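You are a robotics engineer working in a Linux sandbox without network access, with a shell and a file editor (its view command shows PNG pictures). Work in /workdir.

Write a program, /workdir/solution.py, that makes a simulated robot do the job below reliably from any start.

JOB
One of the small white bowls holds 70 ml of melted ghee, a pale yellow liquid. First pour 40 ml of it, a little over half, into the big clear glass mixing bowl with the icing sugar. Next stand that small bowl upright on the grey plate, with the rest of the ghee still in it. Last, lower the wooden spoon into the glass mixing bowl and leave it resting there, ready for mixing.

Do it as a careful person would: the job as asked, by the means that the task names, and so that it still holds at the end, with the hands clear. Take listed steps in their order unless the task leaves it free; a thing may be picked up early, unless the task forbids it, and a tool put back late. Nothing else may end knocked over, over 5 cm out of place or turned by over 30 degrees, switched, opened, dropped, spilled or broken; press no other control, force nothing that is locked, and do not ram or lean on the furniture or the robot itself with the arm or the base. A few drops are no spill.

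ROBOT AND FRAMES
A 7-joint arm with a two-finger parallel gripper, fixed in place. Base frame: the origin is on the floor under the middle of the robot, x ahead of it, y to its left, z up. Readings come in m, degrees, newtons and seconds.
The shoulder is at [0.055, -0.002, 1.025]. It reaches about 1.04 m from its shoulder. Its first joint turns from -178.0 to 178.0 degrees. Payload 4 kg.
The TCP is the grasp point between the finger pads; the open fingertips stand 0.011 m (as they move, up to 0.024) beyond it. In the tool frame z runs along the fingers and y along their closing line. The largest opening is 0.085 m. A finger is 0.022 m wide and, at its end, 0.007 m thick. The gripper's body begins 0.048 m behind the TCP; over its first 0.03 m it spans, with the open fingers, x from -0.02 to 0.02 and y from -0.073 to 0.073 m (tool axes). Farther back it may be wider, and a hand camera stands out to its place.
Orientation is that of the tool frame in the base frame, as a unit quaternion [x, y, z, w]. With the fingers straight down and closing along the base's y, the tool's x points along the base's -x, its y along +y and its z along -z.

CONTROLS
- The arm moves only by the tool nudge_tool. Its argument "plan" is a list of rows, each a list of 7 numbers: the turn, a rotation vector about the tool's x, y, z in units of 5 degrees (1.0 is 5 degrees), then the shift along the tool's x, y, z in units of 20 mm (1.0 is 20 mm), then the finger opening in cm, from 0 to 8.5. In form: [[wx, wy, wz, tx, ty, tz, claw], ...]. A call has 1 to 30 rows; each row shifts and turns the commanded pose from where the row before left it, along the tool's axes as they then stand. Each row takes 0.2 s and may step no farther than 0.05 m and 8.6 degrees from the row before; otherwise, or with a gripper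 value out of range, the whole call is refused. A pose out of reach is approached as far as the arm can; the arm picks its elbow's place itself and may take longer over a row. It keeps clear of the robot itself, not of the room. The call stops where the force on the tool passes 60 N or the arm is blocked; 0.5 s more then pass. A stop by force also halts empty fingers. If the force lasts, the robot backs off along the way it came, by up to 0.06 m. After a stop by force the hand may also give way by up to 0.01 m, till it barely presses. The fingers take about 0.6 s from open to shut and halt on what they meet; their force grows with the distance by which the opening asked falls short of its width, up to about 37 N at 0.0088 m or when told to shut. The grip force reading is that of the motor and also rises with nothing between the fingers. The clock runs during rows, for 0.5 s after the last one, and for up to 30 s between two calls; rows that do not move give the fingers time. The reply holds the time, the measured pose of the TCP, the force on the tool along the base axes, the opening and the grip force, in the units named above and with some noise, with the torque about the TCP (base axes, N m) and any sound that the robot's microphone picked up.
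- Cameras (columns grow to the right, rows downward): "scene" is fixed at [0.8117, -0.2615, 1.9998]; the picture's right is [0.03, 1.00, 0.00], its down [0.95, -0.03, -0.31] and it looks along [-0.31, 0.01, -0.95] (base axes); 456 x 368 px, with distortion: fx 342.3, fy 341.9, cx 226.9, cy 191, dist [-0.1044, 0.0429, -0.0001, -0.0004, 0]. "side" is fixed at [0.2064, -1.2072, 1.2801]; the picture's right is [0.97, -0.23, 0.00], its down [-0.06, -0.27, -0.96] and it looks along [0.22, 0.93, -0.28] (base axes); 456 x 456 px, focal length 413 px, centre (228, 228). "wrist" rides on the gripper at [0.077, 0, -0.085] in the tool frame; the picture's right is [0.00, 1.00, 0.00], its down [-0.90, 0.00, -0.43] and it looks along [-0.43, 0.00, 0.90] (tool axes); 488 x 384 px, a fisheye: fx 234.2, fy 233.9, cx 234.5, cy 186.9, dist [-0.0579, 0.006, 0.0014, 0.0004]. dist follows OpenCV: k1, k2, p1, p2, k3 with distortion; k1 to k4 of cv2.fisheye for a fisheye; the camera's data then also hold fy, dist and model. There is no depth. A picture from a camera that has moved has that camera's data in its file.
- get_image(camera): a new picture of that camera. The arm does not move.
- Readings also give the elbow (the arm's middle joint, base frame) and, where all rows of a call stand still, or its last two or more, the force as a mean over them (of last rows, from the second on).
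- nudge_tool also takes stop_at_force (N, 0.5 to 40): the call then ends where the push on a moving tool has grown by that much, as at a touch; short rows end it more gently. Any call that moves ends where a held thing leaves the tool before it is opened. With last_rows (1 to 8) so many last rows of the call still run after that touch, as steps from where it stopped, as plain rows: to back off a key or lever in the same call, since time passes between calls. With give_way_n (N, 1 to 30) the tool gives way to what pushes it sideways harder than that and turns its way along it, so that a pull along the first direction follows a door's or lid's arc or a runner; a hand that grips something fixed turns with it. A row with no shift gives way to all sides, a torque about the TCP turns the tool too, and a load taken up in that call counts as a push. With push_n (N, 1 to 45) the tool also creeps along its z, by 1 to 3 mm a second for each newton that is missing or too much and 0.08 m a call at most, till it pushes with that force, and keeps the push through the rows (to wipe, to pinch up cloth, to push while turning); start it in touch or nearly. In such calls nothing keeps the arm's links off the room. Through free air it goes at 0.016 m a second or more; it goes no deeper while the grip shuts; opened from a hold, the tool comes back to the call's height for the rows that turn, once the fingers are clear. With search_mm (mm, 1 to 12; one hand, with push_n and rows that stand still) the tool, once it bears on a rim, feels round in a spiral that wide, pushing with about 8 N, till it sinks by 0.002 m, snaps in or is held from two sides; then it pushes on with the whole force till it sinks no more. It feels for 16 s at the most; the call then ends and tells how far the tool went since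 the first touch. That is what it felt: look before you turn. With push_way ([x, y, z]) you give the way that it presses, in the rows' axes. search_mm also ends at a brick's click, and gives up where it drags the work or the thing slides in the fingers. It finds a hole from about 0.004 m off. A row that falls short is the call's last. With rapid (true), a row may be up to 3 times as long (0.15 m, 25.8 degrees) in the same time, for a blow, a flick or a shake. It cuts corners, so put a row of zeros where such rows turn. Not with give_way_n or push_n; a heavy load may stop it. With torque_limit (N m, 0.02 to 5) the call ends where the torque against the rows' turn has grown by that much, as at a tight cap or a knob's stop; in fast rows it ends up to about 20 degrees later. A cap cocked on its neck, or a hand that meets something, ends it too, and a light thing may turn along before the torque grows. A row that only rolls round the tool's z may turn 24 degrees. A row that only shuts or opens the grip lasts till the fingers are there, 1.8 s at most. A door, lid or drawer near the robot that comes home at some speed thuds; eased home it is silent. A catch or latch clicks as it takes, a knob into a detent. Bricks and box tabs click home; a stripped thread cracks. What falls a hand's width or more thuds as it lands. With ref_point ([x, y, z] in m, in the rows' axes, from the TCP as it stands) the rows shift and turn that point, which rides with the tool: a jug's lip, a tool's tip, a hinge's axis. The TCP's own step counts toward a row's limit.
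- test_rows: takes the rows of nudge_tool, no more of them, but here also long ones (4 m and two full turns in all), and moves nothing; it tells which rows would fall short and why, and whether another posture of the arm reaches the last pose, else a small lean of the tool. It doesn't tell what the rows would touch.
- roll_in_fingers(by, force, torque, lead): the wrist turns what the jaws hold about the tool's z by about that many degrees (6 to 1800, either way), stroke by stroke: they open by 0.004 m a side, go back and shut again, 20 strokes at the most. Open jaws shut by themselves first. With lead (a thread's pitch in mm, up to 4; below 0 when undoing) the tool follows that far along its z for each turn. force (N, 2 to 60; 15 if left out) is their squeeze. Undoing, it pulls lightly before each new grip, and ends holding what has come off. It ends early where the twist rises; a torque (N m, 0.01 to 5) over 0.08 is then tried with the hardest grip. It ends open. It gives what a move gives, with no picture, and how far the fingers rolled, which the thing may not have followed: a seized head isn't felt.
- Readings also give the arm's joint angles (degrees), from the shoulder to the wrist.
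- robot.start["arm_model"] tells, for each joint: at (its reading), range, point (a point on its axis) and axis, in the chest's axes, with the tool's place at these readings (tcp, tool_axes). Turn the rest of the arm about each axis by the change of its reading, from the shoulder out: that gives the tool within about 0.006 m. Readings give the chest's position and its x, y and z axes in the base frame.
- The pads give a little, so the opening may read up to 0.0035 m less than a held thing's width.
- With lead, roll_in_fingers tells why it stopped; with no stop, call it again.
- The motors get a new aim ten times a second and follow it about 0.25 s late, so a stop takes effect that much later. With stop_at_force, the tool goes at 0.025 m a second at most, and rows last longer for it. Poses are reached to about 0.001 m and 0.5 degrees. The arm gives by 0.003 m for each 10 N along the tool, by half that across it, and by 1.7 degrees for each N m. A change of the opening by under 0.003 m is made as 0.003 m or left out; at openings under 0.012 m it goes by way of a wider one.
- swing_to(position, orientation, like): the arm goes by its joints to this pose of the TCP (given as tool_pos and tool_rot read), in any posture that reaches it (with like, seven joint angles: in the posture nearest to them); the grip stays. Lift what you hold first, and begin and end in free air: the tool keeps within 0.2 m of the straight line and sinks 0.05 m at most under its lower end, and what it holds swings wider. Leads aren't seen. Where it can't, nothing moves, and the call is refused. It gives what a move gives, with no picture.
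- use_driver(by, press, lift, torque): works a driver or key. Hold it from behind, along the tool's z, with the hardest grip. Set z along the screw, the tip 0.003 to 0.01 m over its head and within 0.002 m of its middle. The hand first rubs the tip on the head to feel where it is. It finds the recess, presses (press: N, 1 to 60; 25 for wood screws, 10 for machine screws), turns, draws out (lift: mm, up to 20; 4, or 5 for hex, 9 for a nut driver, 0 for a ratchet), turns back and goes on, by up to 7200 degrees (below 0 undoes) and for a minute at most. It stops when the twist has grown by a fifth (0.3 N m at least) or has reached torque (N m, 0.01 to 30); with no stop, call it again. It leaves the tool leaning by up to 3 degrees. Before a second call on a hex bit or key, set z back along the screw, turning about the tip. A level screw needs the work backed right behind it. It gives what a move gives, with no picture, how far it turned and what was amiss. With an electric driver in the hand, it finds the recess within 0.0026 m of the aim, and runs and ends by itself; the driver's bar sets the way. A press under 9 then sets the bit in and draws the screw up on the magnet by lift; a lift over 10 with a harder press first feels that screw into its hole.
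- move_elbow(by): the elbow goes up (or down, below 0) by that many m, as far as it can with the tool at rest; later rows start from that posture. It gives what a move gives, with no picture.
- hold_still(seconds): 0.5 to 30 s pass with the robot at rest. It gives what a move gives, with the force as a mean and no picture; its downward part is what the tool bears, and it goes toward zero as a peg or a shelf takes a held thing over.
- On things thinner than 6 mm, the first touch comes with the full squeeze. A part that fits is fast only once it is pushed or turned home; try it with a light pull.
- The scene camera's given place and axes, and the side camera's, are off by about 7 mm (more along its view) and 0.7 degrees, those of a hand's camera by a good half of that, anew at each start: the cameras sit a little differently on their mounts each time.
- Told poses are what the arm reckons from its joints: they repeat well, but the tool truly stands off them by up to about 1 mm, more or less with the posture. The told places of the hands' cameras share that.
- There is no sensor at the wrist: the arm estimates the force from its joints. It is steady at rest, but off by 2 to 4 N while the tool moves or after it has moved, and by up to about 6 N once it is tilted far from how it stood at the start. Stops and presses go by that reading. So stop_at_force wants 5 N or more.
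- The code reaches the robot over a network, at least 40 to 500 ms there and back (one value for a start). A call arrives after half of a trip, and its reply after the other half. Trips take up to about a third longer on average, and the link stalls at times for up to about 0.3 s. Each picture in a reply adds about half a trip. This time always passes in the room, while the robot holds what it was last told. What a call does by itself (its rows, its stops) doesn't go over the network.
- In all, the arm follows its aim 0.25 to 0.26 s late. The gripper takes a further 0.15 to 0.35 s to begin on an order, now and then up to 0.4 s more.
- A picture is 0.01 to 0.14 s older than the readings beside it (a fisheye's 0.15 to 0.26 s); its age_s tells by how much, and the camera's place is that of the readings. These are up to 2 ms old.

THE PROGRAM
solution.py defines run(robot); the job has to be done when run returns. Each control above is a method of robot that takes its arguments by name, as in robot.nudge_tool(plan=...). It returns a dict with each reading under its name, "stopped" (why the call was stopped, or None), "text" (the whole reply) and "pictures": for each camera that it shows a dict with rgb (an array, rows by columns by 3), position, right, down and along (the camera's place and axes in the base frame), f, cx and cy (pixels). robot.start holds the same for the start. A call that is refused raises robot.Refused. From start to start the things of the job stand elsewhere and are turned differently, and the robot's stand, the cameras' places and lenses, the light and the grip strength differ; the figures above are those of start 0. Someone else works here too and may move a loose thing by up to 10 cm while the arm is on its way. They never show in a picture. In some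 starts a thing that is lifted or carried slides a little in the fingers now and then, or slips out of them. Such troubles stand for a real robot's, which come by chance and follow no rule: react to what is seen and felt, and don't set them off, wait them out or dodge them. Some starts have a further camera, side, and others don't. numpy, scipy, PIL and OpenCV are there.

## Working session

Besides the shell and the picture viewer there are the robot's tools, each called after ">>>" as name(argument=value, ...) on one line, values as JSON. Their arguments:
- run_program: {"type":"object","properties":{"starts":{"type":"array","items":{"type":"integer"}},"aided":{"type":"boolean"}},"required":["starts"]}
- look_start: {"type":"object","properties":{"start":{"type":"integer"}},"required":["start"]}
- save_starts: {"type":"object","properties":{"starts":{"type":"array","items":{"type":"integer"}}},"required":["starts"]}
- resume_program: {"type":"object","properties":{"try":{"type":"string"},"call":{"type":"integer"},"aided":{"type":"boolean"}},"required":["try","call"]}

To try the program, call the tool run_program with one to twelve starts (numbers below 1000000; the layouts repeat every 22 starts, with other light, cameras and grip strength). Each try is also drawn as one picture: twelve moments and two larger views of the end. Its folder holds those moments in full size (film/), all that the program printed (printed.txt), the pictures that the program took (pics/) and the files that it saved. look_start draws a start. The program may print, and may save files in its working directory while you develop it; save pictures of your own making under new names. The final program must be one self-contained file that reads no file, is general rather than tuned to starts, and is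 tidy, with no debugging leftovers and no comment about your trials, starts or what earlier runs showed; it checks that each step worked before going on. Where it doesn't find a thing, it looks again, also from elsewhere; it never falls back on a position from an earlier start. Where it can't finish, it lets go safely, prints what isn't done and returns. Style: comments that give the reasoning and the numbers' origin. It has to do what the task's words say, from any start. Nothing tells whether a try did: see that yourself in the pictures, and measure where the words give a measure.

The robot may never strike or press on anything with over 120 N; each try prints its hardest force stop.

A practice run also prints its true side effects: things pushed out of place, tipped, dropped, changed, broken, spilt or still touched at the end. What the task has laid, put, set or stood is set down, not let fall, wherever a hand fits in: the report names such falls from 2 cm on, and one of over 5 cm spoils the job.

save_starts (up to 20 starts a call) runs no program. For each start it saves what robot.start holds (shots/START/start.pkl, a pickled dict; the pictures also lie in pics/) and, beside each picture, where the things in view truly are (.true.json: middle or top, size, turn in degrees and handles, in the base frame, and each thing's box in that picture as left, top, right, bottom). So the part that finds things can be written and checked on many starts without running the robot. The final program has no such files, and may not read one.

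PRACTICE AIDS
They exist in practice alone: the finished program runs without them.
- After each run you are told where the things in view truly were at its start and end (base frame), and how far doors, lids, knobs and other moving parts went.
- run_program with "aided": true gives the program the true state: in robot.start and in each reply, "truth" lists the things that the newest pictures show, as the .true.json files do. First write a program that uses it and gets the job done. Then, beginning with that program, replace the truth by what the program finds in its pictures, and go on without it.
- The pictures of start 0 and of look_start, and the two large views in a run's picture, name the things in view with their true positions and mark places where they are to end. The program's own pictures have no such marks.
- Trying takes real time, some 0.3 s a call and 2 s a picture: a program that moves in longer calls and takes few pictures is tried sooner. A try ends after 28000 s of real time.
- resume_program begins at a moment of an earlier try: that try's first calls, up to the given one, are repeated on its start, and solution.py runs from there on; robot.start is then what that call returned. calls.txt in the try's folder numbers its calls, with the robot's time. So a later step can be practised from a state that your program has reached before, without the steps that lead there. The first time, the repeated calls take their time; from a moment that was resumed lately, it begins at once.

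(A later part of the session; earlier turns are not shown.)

>>> run_program(starts=[15,18,0,1,2,9,11,16,21,4,20,5])

```text
start 15: the program ran to its end; ended at 448 s after 242 calls; force stops 0; side effects: none; picture: runs/014_start15/film.png
truly, at the start (base frame, m): small bowl middle [0.798, -0.242, 0.888], turned -48.0 degrees; mixing bowl middle [0.8, -0.483, 0.919], turned -90.0 degrees; side plate middle [0.286, -0.315, 0.87], turned 81.0 degrees; wooden spoon middle [0.298, -0.727, 0.868], turned 48.0 degrees
truly, at the end (base frame, m): small bowl middle [0.291, -0.319, 0.894], turned -123.0 degrees; mixing bowl middle [0.8, -0.483, 0.919], turned -90.0 degrees; side plate middle [0.286, -0.315, 0.87], turned 81.0 degrees; wooden spoon middle [0.808, -0.436, 0.944], turned -112.0 degrees; pinch bowl middle [0.613, -0.261, 0.881], turned -90.0 degrees; place mat middle [0.71, -0.466, 0.861], its own corners [[0.47, -0.3, 0.862], [0.47, -0.632, 0.862], [0.95, -0.633, 0.862], [0.95, -0.3, 0.862]], 100% lying open; fluted ramekin middle [0.687, -0.23, 0.879], turned -90.0 degrees
truly, parts that move: utensil drawer slides from 0 (shut) to 340 (open) mm: 0 at the start, 0 to 0 on the way, 0 at the end; kitchen scale tare button slides from 0 (shut) to 2 (open) mm: -0 at the start, -0 to -0 on the way, -0 at the end
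late 0.67 [ 294. -320.]
#set down True gap -1.2
#bowl overlap 20.1 tilt 0.3 ml 24.6 score 0.96 w 0.0076 [-3.5 43.2 16.3]
#spot plate 0.99 [ 286. -320.]
#standing 0.99 ml 30.3 [ 2.  -0.2  0.4]
#spot plate 0.99 [ 286. -320.]
The small bowl stands on the plate.
#spot mixing bowl 0.74 [ 802. -484.]
#spoon in 0.00
#spot wooden spoon 0.52 [ 299. -716.]
#spot wooden spoon 0.62 [ 296. -729.]
#spoon hover 0.56 0.6 lean -40
#spoon held 0.69 [-9.  0.  4.] [  0. -15.  -0.] w 0.0116
#spoon down True [ 0. -0.  0.]
#spot wooden spoon 0.75 [ 293. -609.]
#spoon hover 0.64 3.7 lean -5
#spoon held 0.75 [-11.  -2. -11.] [-0. 18. -0.] w 0.012
Could not yet lay the spoon into the mixing bowl: with this grip the mixing bowl is out of reach.
#spoon down True [0. 0. 0.]
#spot mixing bowl 0.70 [ 794. -480.]
#spoon in 0.00
#spot wooden spoon 0.75 [ 296. -612.]
#spoon hover 0.63 0.8 lean -5
#spoon held 0.79 [-17.  -2. -11.] [ 0. 18. -1.] w 0.012
Could not yet lay the spoon into the mixing bowl: no grip brings the spoon into the mixing bowl.
#spoon down True [ 1. -0.  0.]
#spot mixing bowl 0.68 [ 806. -484.]
#spoon in 0.00
#spot wooden spoon 0.75 [ 298. -613.]
#spoon hover 0.64 1.4 lean -5
#spoon held 0.80 [-16.  -2. -11.] [ 0. 18. -1.] w 0.012
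Could not yet lay the spoon into the mixing bowl: no grip brings the spoon into the mixing bowl.
#spoon down True [-0. -0. -0.]
#spot mixing bowl 0.72 [ 802. -484.]
#spoon in 0.02
#spot wooden spoon 0.75 [ 299. -615.]
#spoon hover 0.64 0.8 lean -5
#spoon held 0.78 [ -5.  -2. -11.] [ 0. 18. -1.] w 0.012
Could not yet lay the spoon into the mixing bowl: no grip brings the spoon into the mixing bowl.
#spoon down True [0. 0. 0.]
#spot mixing bowl 0.67 [ 794. -480.]
#spoon in 0.01
#spot wooden spoon 0.74 [ 300. -616.]
#spoon hover 0.63 1.2 lean -5
#spoon held 0.79 [-13.  -2. -11.] [ 0. 18. -1.] w 0.012
Could not yet lay the spoon into the mixing bowl: no grip brings the spoon into the mixing bowl.
#spoon down True [0. 0. 0.]
#spot mixing bowl 0.67 [ 798. -484.]
#spoon in 0.01
#spot wooden spoon 0.75 [ 302. -615.]
#spoon hover 0.64 3.2 lean -5
#spoon held 0.72 [ 1. -1. -4.] [-0.  5. -1.] w 0.012
#spoon down True [-0.  0. -0.]
#spot wooden spoon 0.78 [ 295. -499.]
#spoon hover 0.81 3.0 lean 10
#spoon held 0.72 [-2. -2. -5.] [ 0.  9. -1.] w 0.012
#spoon held 0.71 [11. -0. -6.] [-0.  9. -1.] w 0.012
#spot mixing bowl 0.68 [ 798. -480.]
#spoon down True [ 0. -0.  3.]
#spot mixing bowl 0.66 [ 802. -484.]
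#spoon in 0.74
The spoon rests in the mixing bowl.

start 18: the program ran to its end; ended at 145 s after 82 calls; force stops 0; side effects: none; picture: runs/014_start18/film.png
truly, at the start (base frame, m): small bowl middle [0.802, 0.327, 0.888], turned 179.0 degrees; mixing bowl middle [0.664, 0.066, 0.919], turned 98.0 degrees; side plate middle [0.288, 0.336, 0.87], turned -102.0 degrees; wooden spoon middle [0.299, 0.062, 0.868], turned 61.0 degrees; pinch bowl middle [0.563, 0.289, 0.881], turned -90.0 degrees
truly, at the end (base frame, m): small bowl middle [0.286, 0.343, 0.894], turned -162.0 degrees; mixing bowl middle [0.664, 0.065, 0.919], turned 98.0 degrees; side plate middle [0.288, 0.336, 0.87], turned -102.0 degrees; wooden spoon middle [0.649, 0.108, 0.943], turned -69.0 degrees; place mat middle [0.66, 0.084, 0.861], its own corners [[0.42, 0.25, 0.862], [0.42, -0.082, 0.862], [0.9, -0.083, 0.862], [0.9, 0.25, 0.862]], 100% lying open; pinch bowl middle [0.563, 0.289, 0.881], turned -90.0 degrees; spatula middle [0.53, -0.185, 0.864], turned -8.0 degrees
truly, parts that move: kitchen scale tare button slides from 0 (shut) to 2 (open) mm: -0 at the start, -0 to -0 on the way, -0 at the end; utensil drawer slides from 0 (shut) to 340 (open) mm: 0 at the start, 0 to 0 on the way, 0 at the end; linen drawer slides from 0 (shut) to 340 (open) mm: 0 at the start, 0 to 0 on the way, 0 at the end
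#spot mixing bowl 0.93 [662.  76.]
#spot bowl of ghee 0.95 [799. 333.]
#spot plate 0.96 [298. 340.]
#spot bowl of ghee 0.96 [799. 330.]
#examine shift [2.23120499 3.43548295 4.8986471 ] ml [np.float64(69.81913726059037), np.float64(71.7135458107108)]
#standing 0.98 ml 69.6 [-0.2  0.7 -1.6]
#standing 0.95 ml 69.8 [-0.5  1.6 -1.9]
#bowl overlap 19.5 tilt 0.3 ml 66.6 score 1.00 w 0.006 [-2.5 43.2 16.6]
#bowl overlap 19.4 tilt 0.4 ml 64.3 score 1.00 w 0.006 [-2.8 43.2 16.7]
#bowl overlap 18.1 tilt 0.6 ml 64.8 score 1.00 w 0.006 [-2.9 43.2 18. ]
#bowl overlap 19.0 tilt 2.1 ml 55.7 score 1.00 w 0.006 [-3.  43.2 16.9]
#bowl overlap 19.2 tilt 0.4 ml 66.7 score 1.00 w 0.006 [-3.  43.2 16.6]
#spot mixing bowl 0.91 [662.  68.]
#bowl overlap 19.2 tilt 0.6 ml 34.4 score 1.00 w 0.006 [-3.1 43.2 16.6]
#tilt 48.0 aim 37.4 after 37.7 misread 0.9 keep 30.8
#bowl overlap 19.0 tilt 0.1 ml 34.7 score 1.00 w 0.006 [-3.2 43.2 16.8]
#spot mixing bowl 0.89 [658.  72.]
#bowl overlap 19.1 tilt 0.2 ml 28.7 score 1.00 w 0.006 [-3.1 43.2 16.8]
#tilt 50.8 aim 30.8 after 31.7 misread 0.8 keep 30.8
Poured about 39 ml of ghee; 32 ml are left.
#bowl overlap 19.2 tilt 0.2 ml 21.1 score 1.00 w 0.006 [-3.2 43.2 16.6]
#bowl overlap 18.4 tilt 0.9 ml 25.6 score 1.00 w 0.006 [-3.1 43.2 17.6]
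#bowl overlap 19.0 tilt 0.9 ml 26.0 score 1.00 w 0.006 [-1.9 43.2 17.5]
#bowl overlap 18.9 tilt 0.3 ml 29.3 score 1.00 w 0.006 [-2.6 43.2 17.4]
#spot plate 1.00 [286. 340.]
#bowl overlap 18.6 tilt 0.4 ml 23.0 score 1.00 w 0.006 [-2.7 43.2 17.7]
#spot plate 1.00 [282. 340.]
#set down True gap -3.0
#bowl overlap 19.1 tilt 0.2 ml 28.3 score 1.00 w 0.006 [-2.5 43.2 17.2]
#spot plate 1.00 [282. 336.]
#standing 0.99 ml 33.3 [-2.   2.5 -0. ]
#spot plate 1.00 [286. 336.]
The small bowl stands on the plate.
#spot mixing bowl 0.81 [662.  64.]
#spoon in 0.01
#spot wooden spoon 0.68 [304.  67.]
#spot wooden spoon 0.79 [294.  58.]
#spoon hover 0.78 0.7 lean -5
#spoon held 0.72 [-8. -1. -2.] [-0.  6. -0.] w 0.0116
#spoon held 0.79 [-2. -0. -2.] [ 0.  7. -0.] w 0.0116
#spot mixing bowl 0.60 [666.  64.]
#spoon down True [0. 0. 7.]
#spot mixing bowl 0.83 [658.  64.]
#spoon in 0.78
The spoon rests in the mixing bowl.

start 0: the program ran to its end; ended at 155 s after 103 calls; force stops 0; side effects: none; picture: runs/014_start0/film.png
truly, at the start (base frame, m): small bowl middle [0.826, -0.154, 0.888], turned 180.0 degrees; mixing bowl middle [0.587, -0.394, 0.919], turned -175.0 degrees; side plate middle [0.295, -0.051, 0.87], turned -19.0 degrees; wooden spoon middle [0.257, -0.504, 0.868], turned -76.0 degrees
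truly, at the end (base frame, m): small bowl middle [0.3, -0.05, 0.894], turned 162.0 degrees; mixing bowl middle [0.587, -0.394, 0.919], turned -175.0 degrees; side plate middle [0.295, -0.051, 0.87], turned -19.0 degrees; wooden spoon middle [0.593, -0.342, 0.942], turned -96.0 degrees; pinch bowl middle [0.613, -0.161, 0.881], turned -90.0 degrees; fluted ramekin middle [0.687, -0.13, 0.879], turned -90.0 degrees
truly, parts that move: kitchen scale tare button slides from 0 (shut) to 2 (open) mm: -0 at the start, -0 to -0 on the way, -0 at the end
9.33429811302894), np.float64(70.91279271862128)]
#standing 0.94 ml 67.2 [ 0.7 -1.7 -3.7]
#standing 0.92 ml 68.6 [ 0.1  0.3 -2.8]
#bowl overlap 22.7 tilt 3.3 ml 71.7 score 1.00 w 0.006 [-0.5 43.2 13.5]
#bowl overlap 21.1 tilt 0.3 ml 67.7 score 1.00 w 0.006 [-1.6 43.2 14.9]
#bowl overlap 20.7 tilt 0.4 ml 69.2 score 1.00 w 0.006 [-1.9 43.2 15.2]
#bowl overlap 20.7 tilt 0.4 ml 64.9 score 1.00 w 0.006 [-1.  43.2 15.5]
#bowl overlap 21.1 tilt 0.2 ml 70.1 score 1.00 w 0.006 [-0.2 43.2 15.3]
#spot mixing bowl 0.83 [ 590. -396.]
#bowl overlap 20.4 tilt 0.2 ml 69.7 score 1.00 w 0.006 [-0.1 43.2 16.2]
#spot mixing bowl 0.81 [ 586. -396.]
#bowl overlap 19.3 tilt 3.0 ml 36.4 score 1.00 w 0.0056 [-0.2 43.2 16.9]
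#bowl overlap 19.3 tilt 0.4 ml 36.5 score 1.00 w 0.0056 [ 0.  43.2 16.8]
#tilt 48.2 aim 36.8 after 36.9 misread 0.1 keep 30.1
#bowl overlap 19.3 tilt 0.5 ml 36.5 score 1.00 w 0.0056 [-0.1 43.2 16.8]
#spot mixing bowl 0.81 [ 590. -396.]
#bowl overlap 16.2 tilt 9.6 ml 26.2 score 1.00 w 0.0053 [ 0.4 43.2 18.5]
#bowl overlap 15.9 tilt 0.2 ml 26.9 score 1.00 w 0.0053 [ 0.4 43.2 18.8]
#tilt 51.0 aim 30.1 after 27.3 misread 0.1 keep 30.1
Poured about 43 ml of ghee; 27 ml are left.
#bowl overlap 14.5 tilt 4.7 ml 26.3 score 0.99 w 0.0048 [ 0.1 43.2 19.3]
#bowl overlap 13.7 tilt 0.2 ml 20.4 score 1.00 w 0.0048 [-0.6 43.2 20.1]
#loose 1.00 1.00
#bowl overlap 9.6 tilt 2.0 ml 22.5 score 1.00 w 0.0041 [-0.9 43.2 24.3]
#loose 1.00 1.00
#bowl overlap 8.9 tilt 0.4 ml 26.1 score 1.00 w 0.0041 [-1.4 43.2 24.9]
#spot plate 1.00 [298. -52.]
#loose 1.00 1.00
#bowl overlap 8.8 tilt 0.2 ml 26.9 score 1.00 w 0.0041 [-1.9 43.2 25. ]
#spot plate 0.97 [294. -48.]
#set down True gap -2.5
#bowl overlap 10.9 tilt 0.4 ml 25.3 score 1.00 w 0.0041 [-1.6 43.2 22.8]
#spot plate 0.99 [294. -48.]
#standing 0.98 ml 26.2 [-1.3 -1.4 -1.2]
#spot plate 0.84 [294. -52.]
The small bowl stands on the plate.
#spot mixing bowl 0.81 [ 586. -392.]
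#spoon in 0.02
#spot wooden spoon 0.56 [ 285. -515.]
#spot wooden spoon 0.62 [ 257. -502.]
#spoon hover 0.66 1.4 lean 10
#spoon held 0.72 [-5.  1. -6.] [-0.  9. -0.] w 0.0121
#spoon held 0.81 [-18.   1. -11.] [-0. 18. -0.] w 0.0116
#spot mixing bowl 0.57 [ 582. -412.]
#spoon held 0.81 [-25.   1. -11.] [-0. 19.  0.] w 0.0116
#spot mixing bowl 0.50 [ 582. -392.]
#spoon held 0.74 [-11.  -1.  -6.] [-0. 10. -0.] w 0.0116
#spot mixing bowl 0.52 [ 586. -392.]
#spoon down True [1. 2. 1.]
#spot mixing bowl 0.82 [ 586. -396.]
#spoon in 0.74
The spoon rests in the mixing bowl.

start 1: the program ran to its end; ended at 149 s after 85 calls; force stops 0; side effects: none; picture: runs/014_start1/film.png
truly, at the start (base frame, m): small bowl middle [0.798, -0.245, 0.888], turned 67.0 degrees; mixing bowl middle [0.746, -0.475, 0.919], turned 88.0 degrees; side plate middle [0.312, -0.204, 0.87], turned 106.0 degrees; wooden spoon middle [0.411, -0.516, 0.869], turned 163.0 degrees; dish of chopped pistachios middle [0.55, -0.05, 0.875], turned -90.0 degrees; pestle middle [0.53, 0.15, 0.879], turned -82.0 degrees; ramekin of semolina middle [0.67, -0.04, 0.883], turned -90.0 degrees; pinch bowl middle [0.613, -0.261, 0.881], turned -90.0 degrees
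truly, at the end (base frame, m): small bowl middle [0.315, -0.204, 0.894], turned -1.0 degrees; mixing bowl middle [0.746, -0.475, 0.919], turned 88.0 degrees; side plate middle [0.312, -0.204, 0.87], turned 106.0 degrees; wooden spoon middle [0.777, -0.433, 0.942], turned -126.0 degrees; pinch bowl middle [0.613, -0.261, 0.881], turned -90.0 degrees; fluted ramekin middle [0.687, -0.23, 0.879], turned -90.0 degrees; place mat middle [0.71, -0.466, 0.861], its own corners [[0.47, -0.3, 0.862], [0.47, -0.632, 0.862], [0.95, -0.633, 0.862], [0.95, -0.3, 0.862]], 100% lying open
truly, parts that move: kitchen scale tare button slides from 0 (shut) to 2 (open) mm: -0 at the start, -0 to -0 on the way, -0 at the end; utensil drawer slides from 0 (shut) to 340 (open) mm: 0 at the start, 0 to 0 on the way, 0 at the end; linen drawer slides from 0 (shut) to 340 (open) mm: 0 at the start, 0 to 0 on the way, 0 at the end
#spot mixing bowl 0.82 [ 758. -448.]
#spot bowl of ghee 0.97 [ 805. -225.]
#spot plate 0.99 [ 318. -184.]
#spot bowl of ghee 0.98 [ 793. -243.]
#examine shift [ 2.43439999 -0.49320031 -2.47340365] ml [np.float64(69.07639624487314), np.float64(71.07712065389258)]
#standing 0.99 ml 68.6 [ 2.4 -0.4 -4.4]
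#standing 0.96 ml 67.0 [ 1.5  0.5 -1.1]
#bowl overlap 23.4 tilt 1.4 ml 73.6 score 0.99 w 0.0068 [-2.3 43.2 13. ]
#bowl overlap 23.0 tilt 0.2 ml 68.4 score 1.00 w 0.0068 [-2.8 43.2 13. ]
#bowl overlap 22.9 tilt 0.6 ml 67.9 score 1.00 w 0.0068 [-2.6 43.2 13.3]
#bowl overlap 21.9 tilt 0.7 ml 66.4 score 1.00 w 0.0068 [-1.9 43.2 15.2]
#spot mixing bowl 0.85 [ 746. -468.]
#bowl overlap 22.5 tilt 0.5 ml 67.6 score 1.00 w 0.0068 [-2.1 43.2 14.3]
#spot mixing bowl 0.85 [ 750. -468.]
#bowl overlap 23.0 tilt 0.4 ml 36.0 score 1.00 w 0.0068 [-1.6 43.2 14. ]
#tilt 48.2 aim 36.7 after 38.0 misread 0.5 keep 30.1
#bowl overlap 22.8 tilt 0.2 ml 36.2 score 1.00 w 0.0068 [-1.8 43.2 14.1]
#spot mixing bowl 0.84 [ 750. -476.]
#bowl overlap 22.8 tilt 0.4 ml 28.9 score 1.00 w 0.0068 [-1.8 43.2 14.1]
#tilt 51.5 aim 30.1 after 30.7 misread 0.5 keep 30.1
Poured about 39 ml of ghee; 31 ml are left.
#bowl overlap 21.9 tilt 1.7 ml 21.2 score 0.99 w 0.0068 [-1.4 43.2 15.6]
#bowl overlap 22.1 tilt 0.3 ml 21.9 score 1.00 w 0.0068 [-1.3 43.2 15.4]
#bowl overlap 22.7 tilt 1.3 ml 26.2 score 1.00 w 0.0068 [-1.5 43.2 14.5]
#bowl overlap 22.3 tilt 1.1 ml 27.3 score 1.00 w 0.0068 [-1.3 43.2 15.1]
#spot plate 1.00 [ 314. -204.]
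#bowl overlap 22.2 tilt 0.1 ml 23.7 score 1.00 w 0.0068 [-1.2 43.2 15.3]
#spot plate 0.90 [ 314. -212.]
#set down True gap -0.7
#bowl overlap 22.4 tilt 0.5 ml 26.9 score 1.00 w 0.0068 [-1.1 43.2 15.2]
#spot plate 1.00 [ 314. -208.]
#standing 1.00 ml 31.3 [ 1.3 -0.5  1.1]
#spot plate 1.00 [ 314. -208.]
The small bowl stands on the plate.
#spot mixing bowl 0.82 [ 746. -476.]
#spoon in 0.01
#spot wooden spoon 0.70 [ 418. -499.]
#spot wooden spoon 0.81 [ 414. -517.]
#spoon hover 0.77 1.3 lean 0
#spoon held 0.81 [-12.   2. -12.] [-0. 21.  0.] w 0.0115
#spoon held 0.76 [ -9.   2. -11.] [-0. 19.  0.] w 0.0115
#spot mixing bowl 0.73 [ 746. -472.]
#spoon down True [1. 1. 1.]
#spot mixing bowl 0.84 [ 746. -476.]
#spoon in 0.77
The spoon rests in the mixing bowl.

start 2: the program ran to its end; ended at 153 s after 82 calls; force stops 0; side effects: none; picture: runs/014_start2/film.png
truly, at the start (base frame, m): small bowl middle [0.803, -0.169, 0.888], turned 108.0 degrees; mixing bowl middle [0.663, -0.5, 0.919], turned -12.0 degrees; side plate middle [0.326, -0.144, 0.87], turned 89.0 degrees; wooden spoon middle [0.306, -0.521, 0.868], turned -138.0 degrees; dish of chopped pistachios middle [0.55, -0.05, 0.875], turned -90.0 degrees; pestle middle [0.53, 0.15, 0.879], turned -82.0 degrees
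truly, at the end (base frame, m): small bowl middle [0.342, -0.148, 0.894], turned 49.0 degrees; mixing bowl middle [0.663, -0.5, 0.919], turned -12.0 degrees; side plate middle [0.326, -0.144, 0.87], turned 89.0 degrees; wooden spoon middle [0.625, -0.468, 0.946], turned -40.0 degrees; pinch bowl middle [0.613, -0.261, 0.881], turned -90.0 degrees; fluted ramekin middle [0.687, -0.23, 0.879], turned -90.0 degrees; place mat middle [0.71, -0.466, 0.861], its own corners [[0.47, -0.299, 0.862], [0.47, -0.632, 0.862], [0.95, -0.633, 0.862], [0.95, -0.3, 0.862]], 100% lying open
truly, parts that move: kitchen scale tare button slides from 0 (shut) to 2 (open) mm: -0 at the start, -0 to -0 on the way, -0 at the end
#spot mixing bowl 0.80 [ 682. -508.]
#spot bowl of ghee 0.96 [ 814. -180.]
#spot plate 0.85 [ 342. -148.]
#spot bowl of ghee 0.95 [ 796. -168.]
#examine shift [ 0.99076748 -0.85695665  2.53243637] ml [np.float64(69.70079975046511), np.float64(71.1552945220345)]
#standing 0.94 ml 69.9 [ 1.6  0.4 -1.3]
#standing 0.94 ml 68.0 [ 2.5  0.4 -2. ]
#bowl overlap 23.4 tilt 0.8 ml 70.4 score 1.00 w 0.0061 [-2.4 43.2 12.7]
#bowl overlap 23.0 tilt 0.2 ml 68.1 score 1.00 w 0.0061 [-2.7 43.2 13. ]
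#bowl overlap 23.0 tilt 0.4 ml 68.8 score 1.00 w 0.0061 [-2.6 43.2 13.1]
#bowl overlap 23.6 tilt 0.2 ml 68.7 score 1.00 w 0.0061 [-1.8 43.2 12.8]
#bowl overlap 21.2 tilt 2.2 ml 69.4 score 0.95 w 0.0061 [-1.9 43.2 15.4]
#spot mixing bowl 0.72 [ 662. -500.]
#bowl overlap 20.7 tilt 0.2 ml 39.2 score 0.95 w 0.0061 [-2.  43.2 15.8]
#tilt 48.1 aim 37.1 after 40.1 misread 0.2 keep 30.4
#bowl overlap 21.4 tilt 0.1 ml 39.0 score 0.95 w 0.0061 [-1.7 43.2 15.2]
#spot mixing bowl 0.78 [ 666. -496.]
#bowl overlap 21.9 tilt 0.5 ml 29.2 score 0.96 w 0.0061 [-1.3 43.2 14.8]
#tilt 52.1 aim 30.4 after 30.2 misread 0.3 keep 30.4
Poured about 40 ml of ghee; 30 ml are left.
#bowl overlap 19.9 tilt 1.6 ml 28.5 score 0.97 w 0.0057 [-1.8 43.2 16.8]
#bowl overlap 19.9 tilt 0.5 ml 33.4 score 0.99 w 0.0057 [-1.8 43.2 16.8]
#bowl overlap 19.7 tilt 0.6 ml 28.6 score 1.00 w 0.0057 [-1.8 43.2 17.1]
#bowl overlap 21.6 tilt 0.1 ml 29.0 score 1.00 w 0.0057 [-0.7 43.2 15.4]
#spot plate 0.94 [ 334. -148.]
#set down True gap 3.9
#bowl overlap 21.9 tilt 0.9 ml 29.7 score 1.00 w 0.0057 [-1.1 43.2 14.7]
#spot plate 1.00 [ 330. -148.]
#standing 1.00 ml 30.2 [-1.2 -1.1  3.2]
#spot plate 0.99 [ 322. -140.]
The small bowl stands on the plate.
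#spot mixing bowl 0.91 [ 658. -500.]
#spoon in 0.00
#spot wooden spoon 0.63 [ 322. -526.]
#spot wooden spoon 0.77 [ 307. -517.]
#spoon hover 0.76 0.6 lean 40
#spoon held 0.74 [-4.  2.  0.] [ 0. -1.  0.] w 0.0122
#spoon held 0.80 [-4.  1.  0.] [-0. -0.  0.] w 0.0118
#spot mixing bowl 0.71 [ 658. -496.]
#spoon down True [ 1. -0.  2.]
#spot mixing bowl 0.89 [ 658. -496.]
#spoon in 0.78
The spoon rests in the mixing bowl.

start 9: the program ran to its end; ended at 164 s after 83 calls; force stops 0; side effects: none; picture: runs/014_start9/film.png
truly, at the start (base frame, m): small bowl middle [0.799, -0.165, 0.888], turned -78.0 degrees; mixing bowl middle [0.757, -0.452, 0.919], turned 95.0 degrees; side plate middle [0.299, -0.159, 0.87], turned -148.0 degrees; wooden spoon middle [0.406, -0.538, 0.868], turned 89.0 degrees; dish of chopped pistachios middle [0.55, 0.0, 0.875], turned -90.0 degrees; pinch bowl middle [0.613, -0.211, 0.881], turned -90.0 degrees; pestle middle [0.53, 0.2, 0.879], turned -82.0 degrees; ramekin of semolina middle [0.67, 0.01, 0.883], turned -90.0 degrees
truly, at the end (base frame, m): small bowl middle [0.323, -0.168, 0.894], turned -138.0 degrees; mixing bowl middle [0.744, -0.469, 0.919], turned 91.0 degrees; side plate middle [0.299, -0.159, 0.87], turned -148.0 degrees; wooden spoon middle [0.772, -0.429, 0.943], turned -125.0 degrees; pinch bowl middle [0.613, -0.211, 0.881], turned -90.0 degrees; place mat middle [0.71, -0.416, 0.861], its own corners [[0.47, -0.25, 0.862], [0.47, -0.582, 0.862], [0.95, -0.583, 0.862], [0.95, -0.25, 0.862]], 100% lying open; fluted ramekin middle [0.687, -0.18, 0.879], turned -90.0 degrees
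truly, parts that move: kitchen scale tare button slides from 0 (shut) to 2 (open) mm: -0 at the start, -0 to -0 on the way, -0 at the end; dial turns from 0 (shut) to 355 (open) degrees: 0 at the start, 0 to 0 on the way, 0 at the end
#spot mixing bowl 0.83 [ 778. -468.]
#spot bowl of ghee 0.96 [ 820. -180.]
#spot plate 0.86 [ 322. -168.]
#spot bowl of ghee 0.98 [ 796. -165.]
#examine shift [ 0.05674419 -2.44881516 -2.53917677] ml [np.float64(68.92633856634181), np.float64(71.6584184263741)]
#standing 0.96 ml 67.8 [ 2.3 -2.2 -4.2]
#standing 0.95 ml 69.1 [ 1.5 -0.1 -1.9]
#bowl overlap 21.2 tilt 1.5 ml 64.2 score 1.00 w 0.0067 [-2.1 43.2 16.2]
#bowl overlap 21.0 tilt 0.6 ml 64.3 score 1.00 w 0.0067 [-2.4 43.2 16.2]
#bowl overlap 20.8 tilt 0.1 ml 65.9 score 1.00 w 0.0067 [-2.7 43.2 16.1]
#bowl overlap 16.5 tilt 7.7 ml 65.8 score 1.00 w 0.0053 [-2.8 43.2 21.1]
#bowl overlap 15.3 tilt 0.5 ml 65.9 score 0.99 w 0.0053 [-3.4 43.2 22.2]
#spot mixing bowl 0.73 [ 762. -452.]
#bowl overlap 16.0 tilt 0.3 ml 34.9 score 1.00 w 0.0053 [-3.1 43.2 21.5]
#tilt 48.2 aim 37.0 after 38.4 misread 0.9 keep 30.3
#bowl overlap 15.6 tilt 0.1 ml 34.8 score 1.00 w 0.0053 [-3.1 43.2 22.1]
#spot mixing bowl 0.75 [ 762. -452.]
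#bowl overlap 15.1 tilt 0.3 ml 26.9 score 1.00 w 0.0053 [-3.4 43.2 22.5]
#tilt 51.5 aim 30.3 after 30.5 misread 0.9 keep 30.3
Poured about 40 ml of ghee; 30 ml are left.
#bowl overlap 15.7 tilt 0.3 ml 26.5 score 0.97 w 0.0053 [-3.  43.2 22. ]
#bowl overlap 15.2 tilt 3.7 ml 22.1 score 0.99 w 0.0053 [-2.8 43.2 22.2]
#bowl overlap 14.9 tilt 0.4 ml 27.0 score 0.98 w 0.0053 [-3.3 43.2 22.2]
#bowl overlap 14.3 tilt 0.2 ml 25.3 score 0.96 w 0.0053 [-3.7 43.2 22.8]
#spot plate 0.78 [ 314. -160.]
#set down True gap -3.2
#bowl overlap 13.9 tilt 0.5 ml 26.2 score 0.97 w 0.0053 [-3.6 43.2 23.5]
#spot plate 0.95 [ 302. -160.]
#standing 0.96 ml 30.9 [ 2.6  0.5 -0.6]
#spot plate 0.95 [ 302. -160.]
The small bowl stands on the plate.
#spot mixing bowl 0.88 [ 762. -452.]
#spoon in 0.01
#spot wooden spoon 0.67 [ 424. -553.]
#spot wooden spoon 0.75 [ 408. -542.]
#spoon hover 0.54 8.0 lean -5
#spoon held 0.69 [ 9. -2. -3.] [ 0.  5. -1.] w 0.0124
#spoon held 0.70 [ 3.  0. -6.] [ 0. 10. -0.] w 0.012
#spot mixing bowl 0.70 [ 766. -448.]
#spoon down True [ 2.  4. 22.]
#spot mixing bowl 0.83 [ 746. -468.]
#spoon in 0.76
The spoon rests in the mixing bowl.

start 11: the program ran to its end; ended at 168 s after 88 calls; force stops 0; side effects: none; picture: runs/014_start11/film.png
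truly, at the start (base frame, m): small bowl middle [0.832, -0.128, 0.888], turned -177.0 degrees; mixing bowl middle [0.588, -0.431, 0.919], turned -92.0 degrees; side plate middle [0.351, -0.057, 0.87], turned 1.0 degrees; wooden spoon middle [0.318, -0.347, 0.868], turned 114.0 degrees
truly, at the end (base frame, m): small bowl middle [0.352, -0.051, 0.894], turned 150.0 degrees; mixing bowl middle [0.588, -0.431, 0.919], turned -92.0 degrees; side plate middle [0.351, -0.057, 0.87], turned 1.0 degrees; wooden spoon middle [0.603, -0.378, 0.945], turned -114.0 degrees; pinch bowl middle [0.613, -0.211, 0.881], turned -90.0 degrees; fluted ramekin middle [0.687, -0.18, 0.879], turned -90.0 degrees
truly, parts that move: kitchen scale tare button slides from 0 (shut) to 2 (open) mm: -0 at the start, -0 to -0 on the way, -0 at the end; utensil drawer slides from 0 (shut) to 340 (open) mm: 0 at the start, 0 to 0 on the way, 0 at the end
#spot mixing bowl 0.75 [ 606. -432.]
#spot bowl of ghee 0.92 [ 844. -129.]
#spot plate 0.99 [362. -56.]
#spot bowl of ghee 0.94 [ 832. -123.]
#examine shift [ 4.8264084   3.82599193 -2.00794199] ml [np.float64(69.06641599200167), np.float64(71.27329441342116)]
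#standing 0.95 ml 67.1 [ 1.7 -1.2 -3.3]
#standing 0.92 ml 68.6 [ 0.6  0.6 -0.7]
#bowl overlap 19.5 tilt 0.1 ml 68.1 score 1.00 w 0.006 [-0.7 43.2 17.3]
#bowl overlap 17.8 tilt 0.5 ml 64.8 score 1.00 w 0.006 [-0.9 43.2 19.2]
#bowl overlap 21.3 tilt 1.6 ml 68.5 score 1.00 w 0.006 [ 0.1 43.2 15.6]
#bowl overlap 20.1 tilt 1.0 ml 69.8 score 1.00 w 0.006 [ 0.2 43.2 17.1]
#bowl overlap 18.8 tilt 0.7 ml 67.4 score 1.00 w 0.006 [-1.  43.2 17.9]
#spot mixing bowl 0.85 [ 590. -424.]
#bowl overlap 18.5 tilt 0.3 ml 33.6 score 1.00 w 0.006 [-1.2 43.2 18.2]
#tilt 48.2 aim 36.8 after 35.8 misread 0.6 keep 30.2
#bowl overlap 18.5 tilt 0.2 ml 33.8 score 1.00 w 0.006 [-1.3 43.2 18.2]
#spot mixing bowl 0.85 [ 590. -424.]
#bowl overlap 18.4 tilt 3.3 ml 28.1 score 1.00 w 0.0056 [-0.7 43.2 18.1]
#bowl overlap 17.1 tilt 1.0 ml 27.6 score 1.00 w 0.0056 [-1.2 43.2 19.5]
#tilt 50.5 aim 30.2 after 29.6 misread 0.5 keep 30.2
Poured about 41 ml of ghee; 30 ml are left.
#bowl overlap 16.0 tilt 5.8 ml 27.8 score 1.00 w 0.0056 [-1.2 43.2 19.8]
#bowl overlap 15.2 tilt 1.8 ml 24.0 score 1.00 w 0.0052 [-0.8 43.2 20.3]
#bowl overlap 12.9 tilt 1.4 ml 20.1 score 1.00 w 0.0052 [-1.4 43.2 22.8]
#bowl overlap 14.1 tilt 0.4 ml 26.6 score 1.00 w 0.0052 [-1.4 43.2 21.5]
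#spot plate 1.00 [350. -52.]
#bowl overlap 15.3 tilt 0.4 ml 29.1 score 0.99 w 0.0052 [-1.2 43.2 20.4]
#spot plate 1.00 [350. -52.]
#set down True gap -1.9
#bowl overlap 15.4 tilt 0.8 ml 27.4 score 1.00 w 0.0052 [-0.8 43.2 20.4]
#spot plate 1.00 [350. -56.]
#standing 0.97 ml 30.3 [-0.1  1.4  0.4]
#spot plate 0.99 [350. -52.]
The small bowl stands on the plate.
#spot mixing bowl 0.82 [ 586. -428.]
#spoon in 0.02
#spot wooden spoon 0.69 [ 328. -352.]
#spot wooden spoon 0.79 [ 316. -347.]
#spoon hover 0.73 0.6 lean -15
#spoon held 0.74 [-7.  0. -9.] [-0. 15. -0.] w 0.012
#spoon held 0.71 [-6. -0. -7.] [ 0. 11. -0.] w 0.0116
#spot mixing bowl 0.71 [ 582. -424.]
#spoon down True [ 0. -1.  2.]
#spot mixing bowl 0.77 [ 586. -428.]
#spoon in 0.77
The spoon rests in the mixing bowl.

start 16: the program ran to its end; ended at 140 s after 87 calls; force stops 0; side effects: none; picture: runs/014_start16/film.png
truly, at the start (base frame, m): small bowl middle [0.78, -0.255, 0.888], turned -90.0 degrees; mixing bowl middle [0.639, -0.472, 0.919], turned 180.0 degrees; side plate middle [0.322, -0.219, 0.87], turned 153.0 degrees; wooden spoon middle [0.288, -0.651, 0.868], turned -116.0 degrees
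truly, at the end (base frame, m): small bowl middle [0.329, -0.208, 0.894], turned -130.0 degrees; mixing bowl middle [0.644, -0.476, 0.919], turned -180.0 degrees; side plate middle [0.322, -0.219, 0.87], turned 153.0 degrees; wooden spoon middle [0.601, -0.443, 0.941], turned -40.0 degrees; pinch bowl middle [0.613, -0.261, 0.881], turned -90.0 degrees; fluted ramekin middle [0.687, -0.23, 0.879], turned -90.0 degrees; place mat middle [0.71, -0.466, 0.861], its own corners [[0.47, -0.3, 0.862], [0.47, -0.632, 0.862], [0.95, -0.633, 0.862], [0.95, -0.3, 0.862]], 100% lying open
truly, parts that move: kitchen scale tare button slides from 0 (shut) to 2 (open) mm: -0 at the start, -0 to -0 on the way, -0 at the end
#spot mixing bowl 0.83 [ 638. -464.]
#spot bowl of ghee 0.31 [790. -15.]
#spot bowl of ghee 0.92 [ 785. -259.]
#spot plate 0.91 [ 326. -208.]
#spot bowl of ghee 0.98 [ 782. -256.]
#examine shift [-0.86778371  3.46499823 -0.11763673] ml [np.float64(69.78944464399372), np.float64(72.04185791261139)]
#standing 0.94 ml 69.8 [-0.8  0.1 -3.3]
#standing 0.92 ml 71.7 [-1.8  1.2 -3.9]
#bowl overlap 17.5 tilt 0.4 ml 63.9 score 1.00 w 0.0051 [-3.5 43.2 18.4]
#bowl overlap 16.8 tilt 0.2 ml 69.7 score 1.00 w 0.0051 [-3.8 43.2 19.1]
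#bowl overlap 17.9 tilt 0.3 ml 66.2 score 1.00 w 0.0051 [-3.4 43.2 18.1]
#bowl overlap 19.0 tilt 0.9 ml 64.4 score 1.00 w 0.0051 [-3.  43.2 16.9]
#bowl overlap 16.4 tilt 6.4 ml 71.3 score 0.98 w 0.0051 [-3.1 43.2 19.1]
#bowl overlap 16.4 tilt 0.8 ml 69.0 score 1.00 w 0.0051 [-3.1 43.2 19.1]
#spot mixing bowl 0.81 [ 638. -472.]
#bowl overlap 16.8 tilt 0.5 ml 36.5 score 1.00 w 0.0051 [-3.  43.2 18.8]
#tilt 47.9 aim 37.6 after 38.0 misread 0.4 keep 30.9
#bowl overlap 17.1 tilt 0.2 ml 36.9 score 1.00 w 0.0051 [-3.  43.2 18.5]
#spot mixing bowl 0.82 [ 638. -464.]
#bowl overlap 17.4 tilt 0.2 ml 30.5 score 1.00 w 0.0051 [-2.9 43.2 18.1]
#tilt 50.8 aim 30.9 after 31.6 misread 0.3 keep 30.9
Poured about 39 ml of ghee; 32 ml are left.
#bowl overlap 16.9 tilt 0.5 ml 34.3 score 1.00 w 0.0051 [-3.1 43.2 18.6]
#bowl overlap 17.3 tilt 0.1 ml 33.2 score 1.00 w 0.0051 [-3.  43.2 18.2]
#bowl overlap 17.1 tilt 0.1 ml 30.0 score 1.00 w 0.0051 [-3.2 43.2 18.4]
#bowl overlap 17.7 tilt 0.2 ml 28.8 score 1.00 w 0.0051 [-3.  43.2 17.8]
#spot plate 0.99 [ 326. -216.]
#set down True gap -3.8
#bowl overlap 17.2 tilt 0.4 ml 29.7 score 1.00 w 0.0048 [-3.3 43.2 18.2]
#spot plate 0.99 [ 322. -220.]
#standing 1.00 ml 32.0 [ 1.9  0.1 -1.3]
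#spot plate 1.00 [ 322. -220.]
The small bowl stands on the plate.
#spot mixing bowl 0.83 [ 638. -472.]
#spoon in 0.02
#spot wooden spoon 0.54 [ 290. -641.]
#spot wooden spoon 0.56 [ 289. -649.]
#spoon hover 0.62 1.1 lean 30
#spoon held 0.59 [-7.  1. -2.] [ 0.  2. -0.] w 0.0122
#spoon held 0.78 [-18.  -1.  -3.] [-0.  3. -0.] w 0.0122
#spot mixing bowl 0.56 [ 650. -476.]
#spoon down True [-4.  4.  9.]
#spot mixing bowl 0.86 [ 646. -476.]
#spoon in 0.73
The spoon rests in the mixing bowl.

start 21: the program ran to its end; ended at 146 s after 86 calls; force stops 0; side effects: none; picture: runs/014_start21/film.png
truly, at the start (base frame, m): small bowl middle [0.793, -0.17, 0.888], turned -9.0 degrees; mixing bowl middle [0.652, -0.483, 0.919], turned -177.0 degrees; side plate middle [0.271, -0.018, 0.87], turned -82.0 degrees; wooden spoon middle [0.304, -0.557, 0.868], turned -134.0 degrees; dish of chopped pistachios middle [0.55, 0.0, 0.875], turned -90.0 degrees; pestle middle [0.53, 0.2, 0.879], turned -82.0 degrees
truly, at the end (base frame, m): small bowl middle [0.274, -0.018, 0.894], turned -72.0 degrees; mixing bowl middle [0.653, -0.484, 0.919], turned -176.0 degrees; side plate middle [0.271, -0.018, 0.87], turned -82.0 degrees; wooden spoon middle [0.614, -0.454, 0.942], turned -40.0 degrees; pinch bowl middle [0.613, -0.211, 0.881], turned -90.0 degrees; place mat middle [0.71, -0.416, 0.861], its own corners [[0.47, -0.249, 0.862], [0.47, -0.582, 0.862], [0.95, -0.582, 0.862], [0.95, -0.249, 0.862]], 100% lying open; fluted ramekin middle [0.687, -0.18, 0.879], turned -90.0 degrees
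truly, parts that move: kitchen scale tare button slides from 0 (shut) to 2 (open) mm: -0 at the start, -0 to -0 on the way, -0 at the end
#spot mixing bowl 0.81 [ 654. -484.]
#spot bowl of ghee 0.22 [790.  27.]
#spot bowl of ghee 0.89 [ 803. -170.]
#spot plate 0.72 [274. -20.]
#spot bowl of ghee 0.97 [ 797. -170.]
#examine shift [1.55855504 5.64608999 2.65245765] ml [np.float64(69.37076868148728), np.float64(71.10254739353681)]
#standing 0.98 ml 66.9 [ 0.9 -2.5 -4. ]
#standing 0.94 ml 67.6 [ 0.5 -0.6 -2.7]
#bowl overlap 21.6 tilt 2.4 ml 76.8 score 0.97 w 0.0056 [-2.3 43.2 14.4]
#bowl overlap 20.8 tilt 0.6 ml 69.2 score 1.00 w 0.0056 [-3.1 43.2 14.8]
#bowl overlap 20.9 tilt 0.2 ml 69.8 score 1.00 w 0.0056 [-2.9 43.2 14.9]
#bowl overlap 21.9 tilt 0.0 ml 64.3 score 1.00 w 0.0056 [-1.8 43.2 14.2]
#bowl overlap 20.1 tilt 0.2 ml 70.9 score 1.00 w 0.0056 [-1.9 43.2 16.1]
#spot mixing bowl 0.82 [ 654. -484.]
#bowl overlap 20.0 tilt 0.6 ml 36.5 score 1.00 w 0.0056 [-1.5 43.2 16.4]
#tilt 48.2 aim 36.9 after 36.1 misread -0.1 keep 30.2
#bowl overlap 20.6 tilt 0.2 ml 36.6 score 1.00 w 0.0056 [-1.5 43.2 15.8]
#spot mixing bowl 0.83 [ 654. -484.]
#bowl overlap 20.4 tilt 0.4 ml 29.6 score 1.00 w 0.0056 [-1.4 43.2 16. ]
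#tilt 50.6 aim 30.2 after 29.0 misread -0.1 keep 30.2
Poured about 41 ml of ghee; 29 ml are left.
#bowl overlap 20.7 tilt 0.1 ml 24.9 score 1.00 w 0.0056 [-1.6 43.2 15.6]
#bowl overlap 21.6 tilt 0.5 ml 25.0 score 1.00 w 0.0056 [-1.1 43.2 14.7]
#bowl overlap 21.0 tilt 0.4 ml 27.9 score 1.00 w 0.0056 [-1.2 43.2 15.4]
#bowl overlap 20.9 tilt 0.1 ml 30.2 score 1.00 w 0.0056 [-1.2 43.2 15.5]
#bowl overlap 20.5 tilt 0.4 ml 31.5 score 1.00 w 0.0056 [-1.4 43.2 15.8]
#spot plate 1.00 [270. -24.]
#set down True gap 0.2
#bowl overlap 21.3 tilt 0.4 ml 29.5 score 1.00 w 0.0056 [-1.2 43.2 15.1]
#spot plate 1.00 [270. -20.]
#standing 0.94 ml 30.4 [-1.   0.2 -0.3]
#spot plate 0.84 [270. -16.]
The small bowl stands on the plate.
#spot mixing bowl 0.76 [ 646. -484.]
#spoon in 0.01
#spot wooden spoon 0.56 [ 307. -557.]
#spot wooden spoon 0.67 [ 307. -555.]
#spoon hover 0.77 0.4 lean 35
#spoon held 0.73 [-10.  -1.   1.] [-0. -2. -0.] w 0.012
#spoon held 0.78 [-11.  -1.   1.] [ 0. -2. -0.] w 0.012
#spot mixing bowl 0.55 [ 650. -484.]
#spoon down True [-0.  0.  1.]
#spot mixing bowl 0.76 [ 654. -484.]
#spoon in 0.75
The spoon rests in the mixing bowl.

start 4: the program ran to its end; ended at 151 s after 87 calls; force stops 0; side effects: none; picture: runs/014_start4/film.png
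truly, at the start (base frame, m): small bowl middle [0.839, 0.231, 0.888], turned -159.0 degrees; mixing bowl middle [0.854, -0.005, 0.919], turned -81.0 degrees; side plate middle [0.292, 0.463, 0.87], turned 93.0 degrees; wooden spoon middle [0.319, 0.077, 0.868], turned -24.0 degrees; spatula middle [0.58, -0.235, 0.864], turned -8.0 degrees
truly, at the end (base frame, m): small bowl middle [0.293, 0.465, 0.894], turned -110.0 degrees; mixing bowl middle [0.854, -0.005, 0.919], turned -81.0 degrees; side plate middle [0.292, 0.463, 0.87], turned 93.0 degrees; wooden spoon middle [0.834, 0.04, 0.944], turned -76.0 degrees; place mat middle [0.71, 0.034, 0.861], its own corners [[0.47, 0.201, 0.862], [0.47, -0.132, 0.862], [0.95, -0.133, 0.862], [0.95, 0.2, 0.862]], 100% lying open; pinch bowl middle [0.613, 0.239, 0.881], turned -90.0 degrees; spatula middle [0.58, -0.235, 0.864], turned -8.0 degrees; fluted ramekin middle [0.687, 0.27, 0.879], turned -90.0 degrees
truly, parts that move: kitchen scale tare button slides from 0 (shut) to 2 (open) mm: -0 at the start, -0 to -0 on the way, -0 at the end; dial turns from 0 (shut) to 355 (open) degrees: 0 at the start, 0 to 0 on the way, 0 at the end
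#spot mixing bowl 0.59 [846.  -4.]
#spot bowl of ghee 0.94 [835. 231.]
#spot plate 0.95 [294. 464.]
#spot bowl of ghee 0.92 [835. 231.]
#examine shift [ 0.62448573 -3.7188225  -4.11965345] ml [np.float64(70.09118352842685), np.float64(71.45261459490284)]
#standing 0.97 ml 70.0 [1.3 1.  0.6]
#standing 0.89 ml 70.3 [0.8 1.4 0.4]
#bowl overlap 21.4 tilt 1.1 ml 68.3 score 0.96 w 0.0065 [-0.2 43.2 16.7]
#bowl overlap 21.6 tilt 0.9 ml 66.7 score 1.00 w 0.0065 [-0.3 43.2 16.3]
#bowl overlap 20.8 tilt 0.3 ml 61.9 score 1.00 w 0.0065 [-0.8 43.2 17. ]
#bowl overlap 21.4 tilt 0.7 ml 67.2 score 1.00 w 0.0065 [-0.7 43.2 16.3]
#bowl overlap 20.0 tilt 1.0 ml 67.5 score 1.00 w 0.0065 [-1.2 43.2 17.8]
#spot mixing bowl 0.69 [862.   0.]
#bowl overlap 20.3 tilt 0.5 ml 67.5 score 1.00 w 0.0065 [-1.2 43.2 17.5]
#spot mixing bowl 0.71 [858.  -8.]
#bowl overlap 20.3 tilt 0.1 ml 35.5 score 1.00 w 0.0065 [-1.  43.2 17.6]
#tilt 48.0 aim 37.4 after 38.1 misread 0.7 keep 30.8
#bowl overlap 20.7 tilt 0.1 ml 35.4 score 1.00 w 0.0065 [-0.7 43.2 17.2]
#spot mixing bowl 0.64 [858.  -4.]
#bowl overlap 19.9 tilt 0.7 ml 27.8 score 1.00 w 0.0065 [-0.9 43.2 18.2]
#tilt 51.0 aim 30.8 after 30.6 misread 0.7 keep 30.8
Poured about 40 ml of ghee; 31 ml are left.
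#bowl overlap 20.3 tilt 0.9 ml 25.9 score 1.00 w 0.0065 [-0.7 43.2 17.7]
#bowl overlap 20.9 tilt 0.3 ml 26.1 score 1.00 w 0.0065 [-0.1 43.2 17.4]
#bowl overlap 21.0 tilt 0.6 ml 21.3 score 1.00 w 0.0065 [-0.2 43.2 17.1]
#bowl overlap 21.5 tilt 1.2 ml 29.0 score 0.95 w 0.0065 [ 0.5 43.2 17.1]
#loose 0.76 0.77
#bowl overlap 21.8 tilt 0.1 ml 27.8 score 0.76 w 0.0065 [ 0.4 43.2 16.6]
#loose 0.71 0.71
#bowl overlap 21.4 tilt 0.3 ml 27.8 score 0.71 w 0.0065 [ 0.1 43.2 17. ]
#spot plate 0.93 [294. 468.]
#set down True gap -0.0
#bowl overlap 21.4 tilt 0.6 ml 30.6 score 0.87 w 0.0065 [ 0.1 43.2 16.9]
#spot plate 0.89 [294. 472.]
#standing 0.75 ml 30.6 [-1.1  1.5  2. ]
#spot plate 0.98 [294. 464.]
The small bowl stands on the plate.
#spot mixing bowl 0.68 [850.  -8.]
#spoon in 0.01
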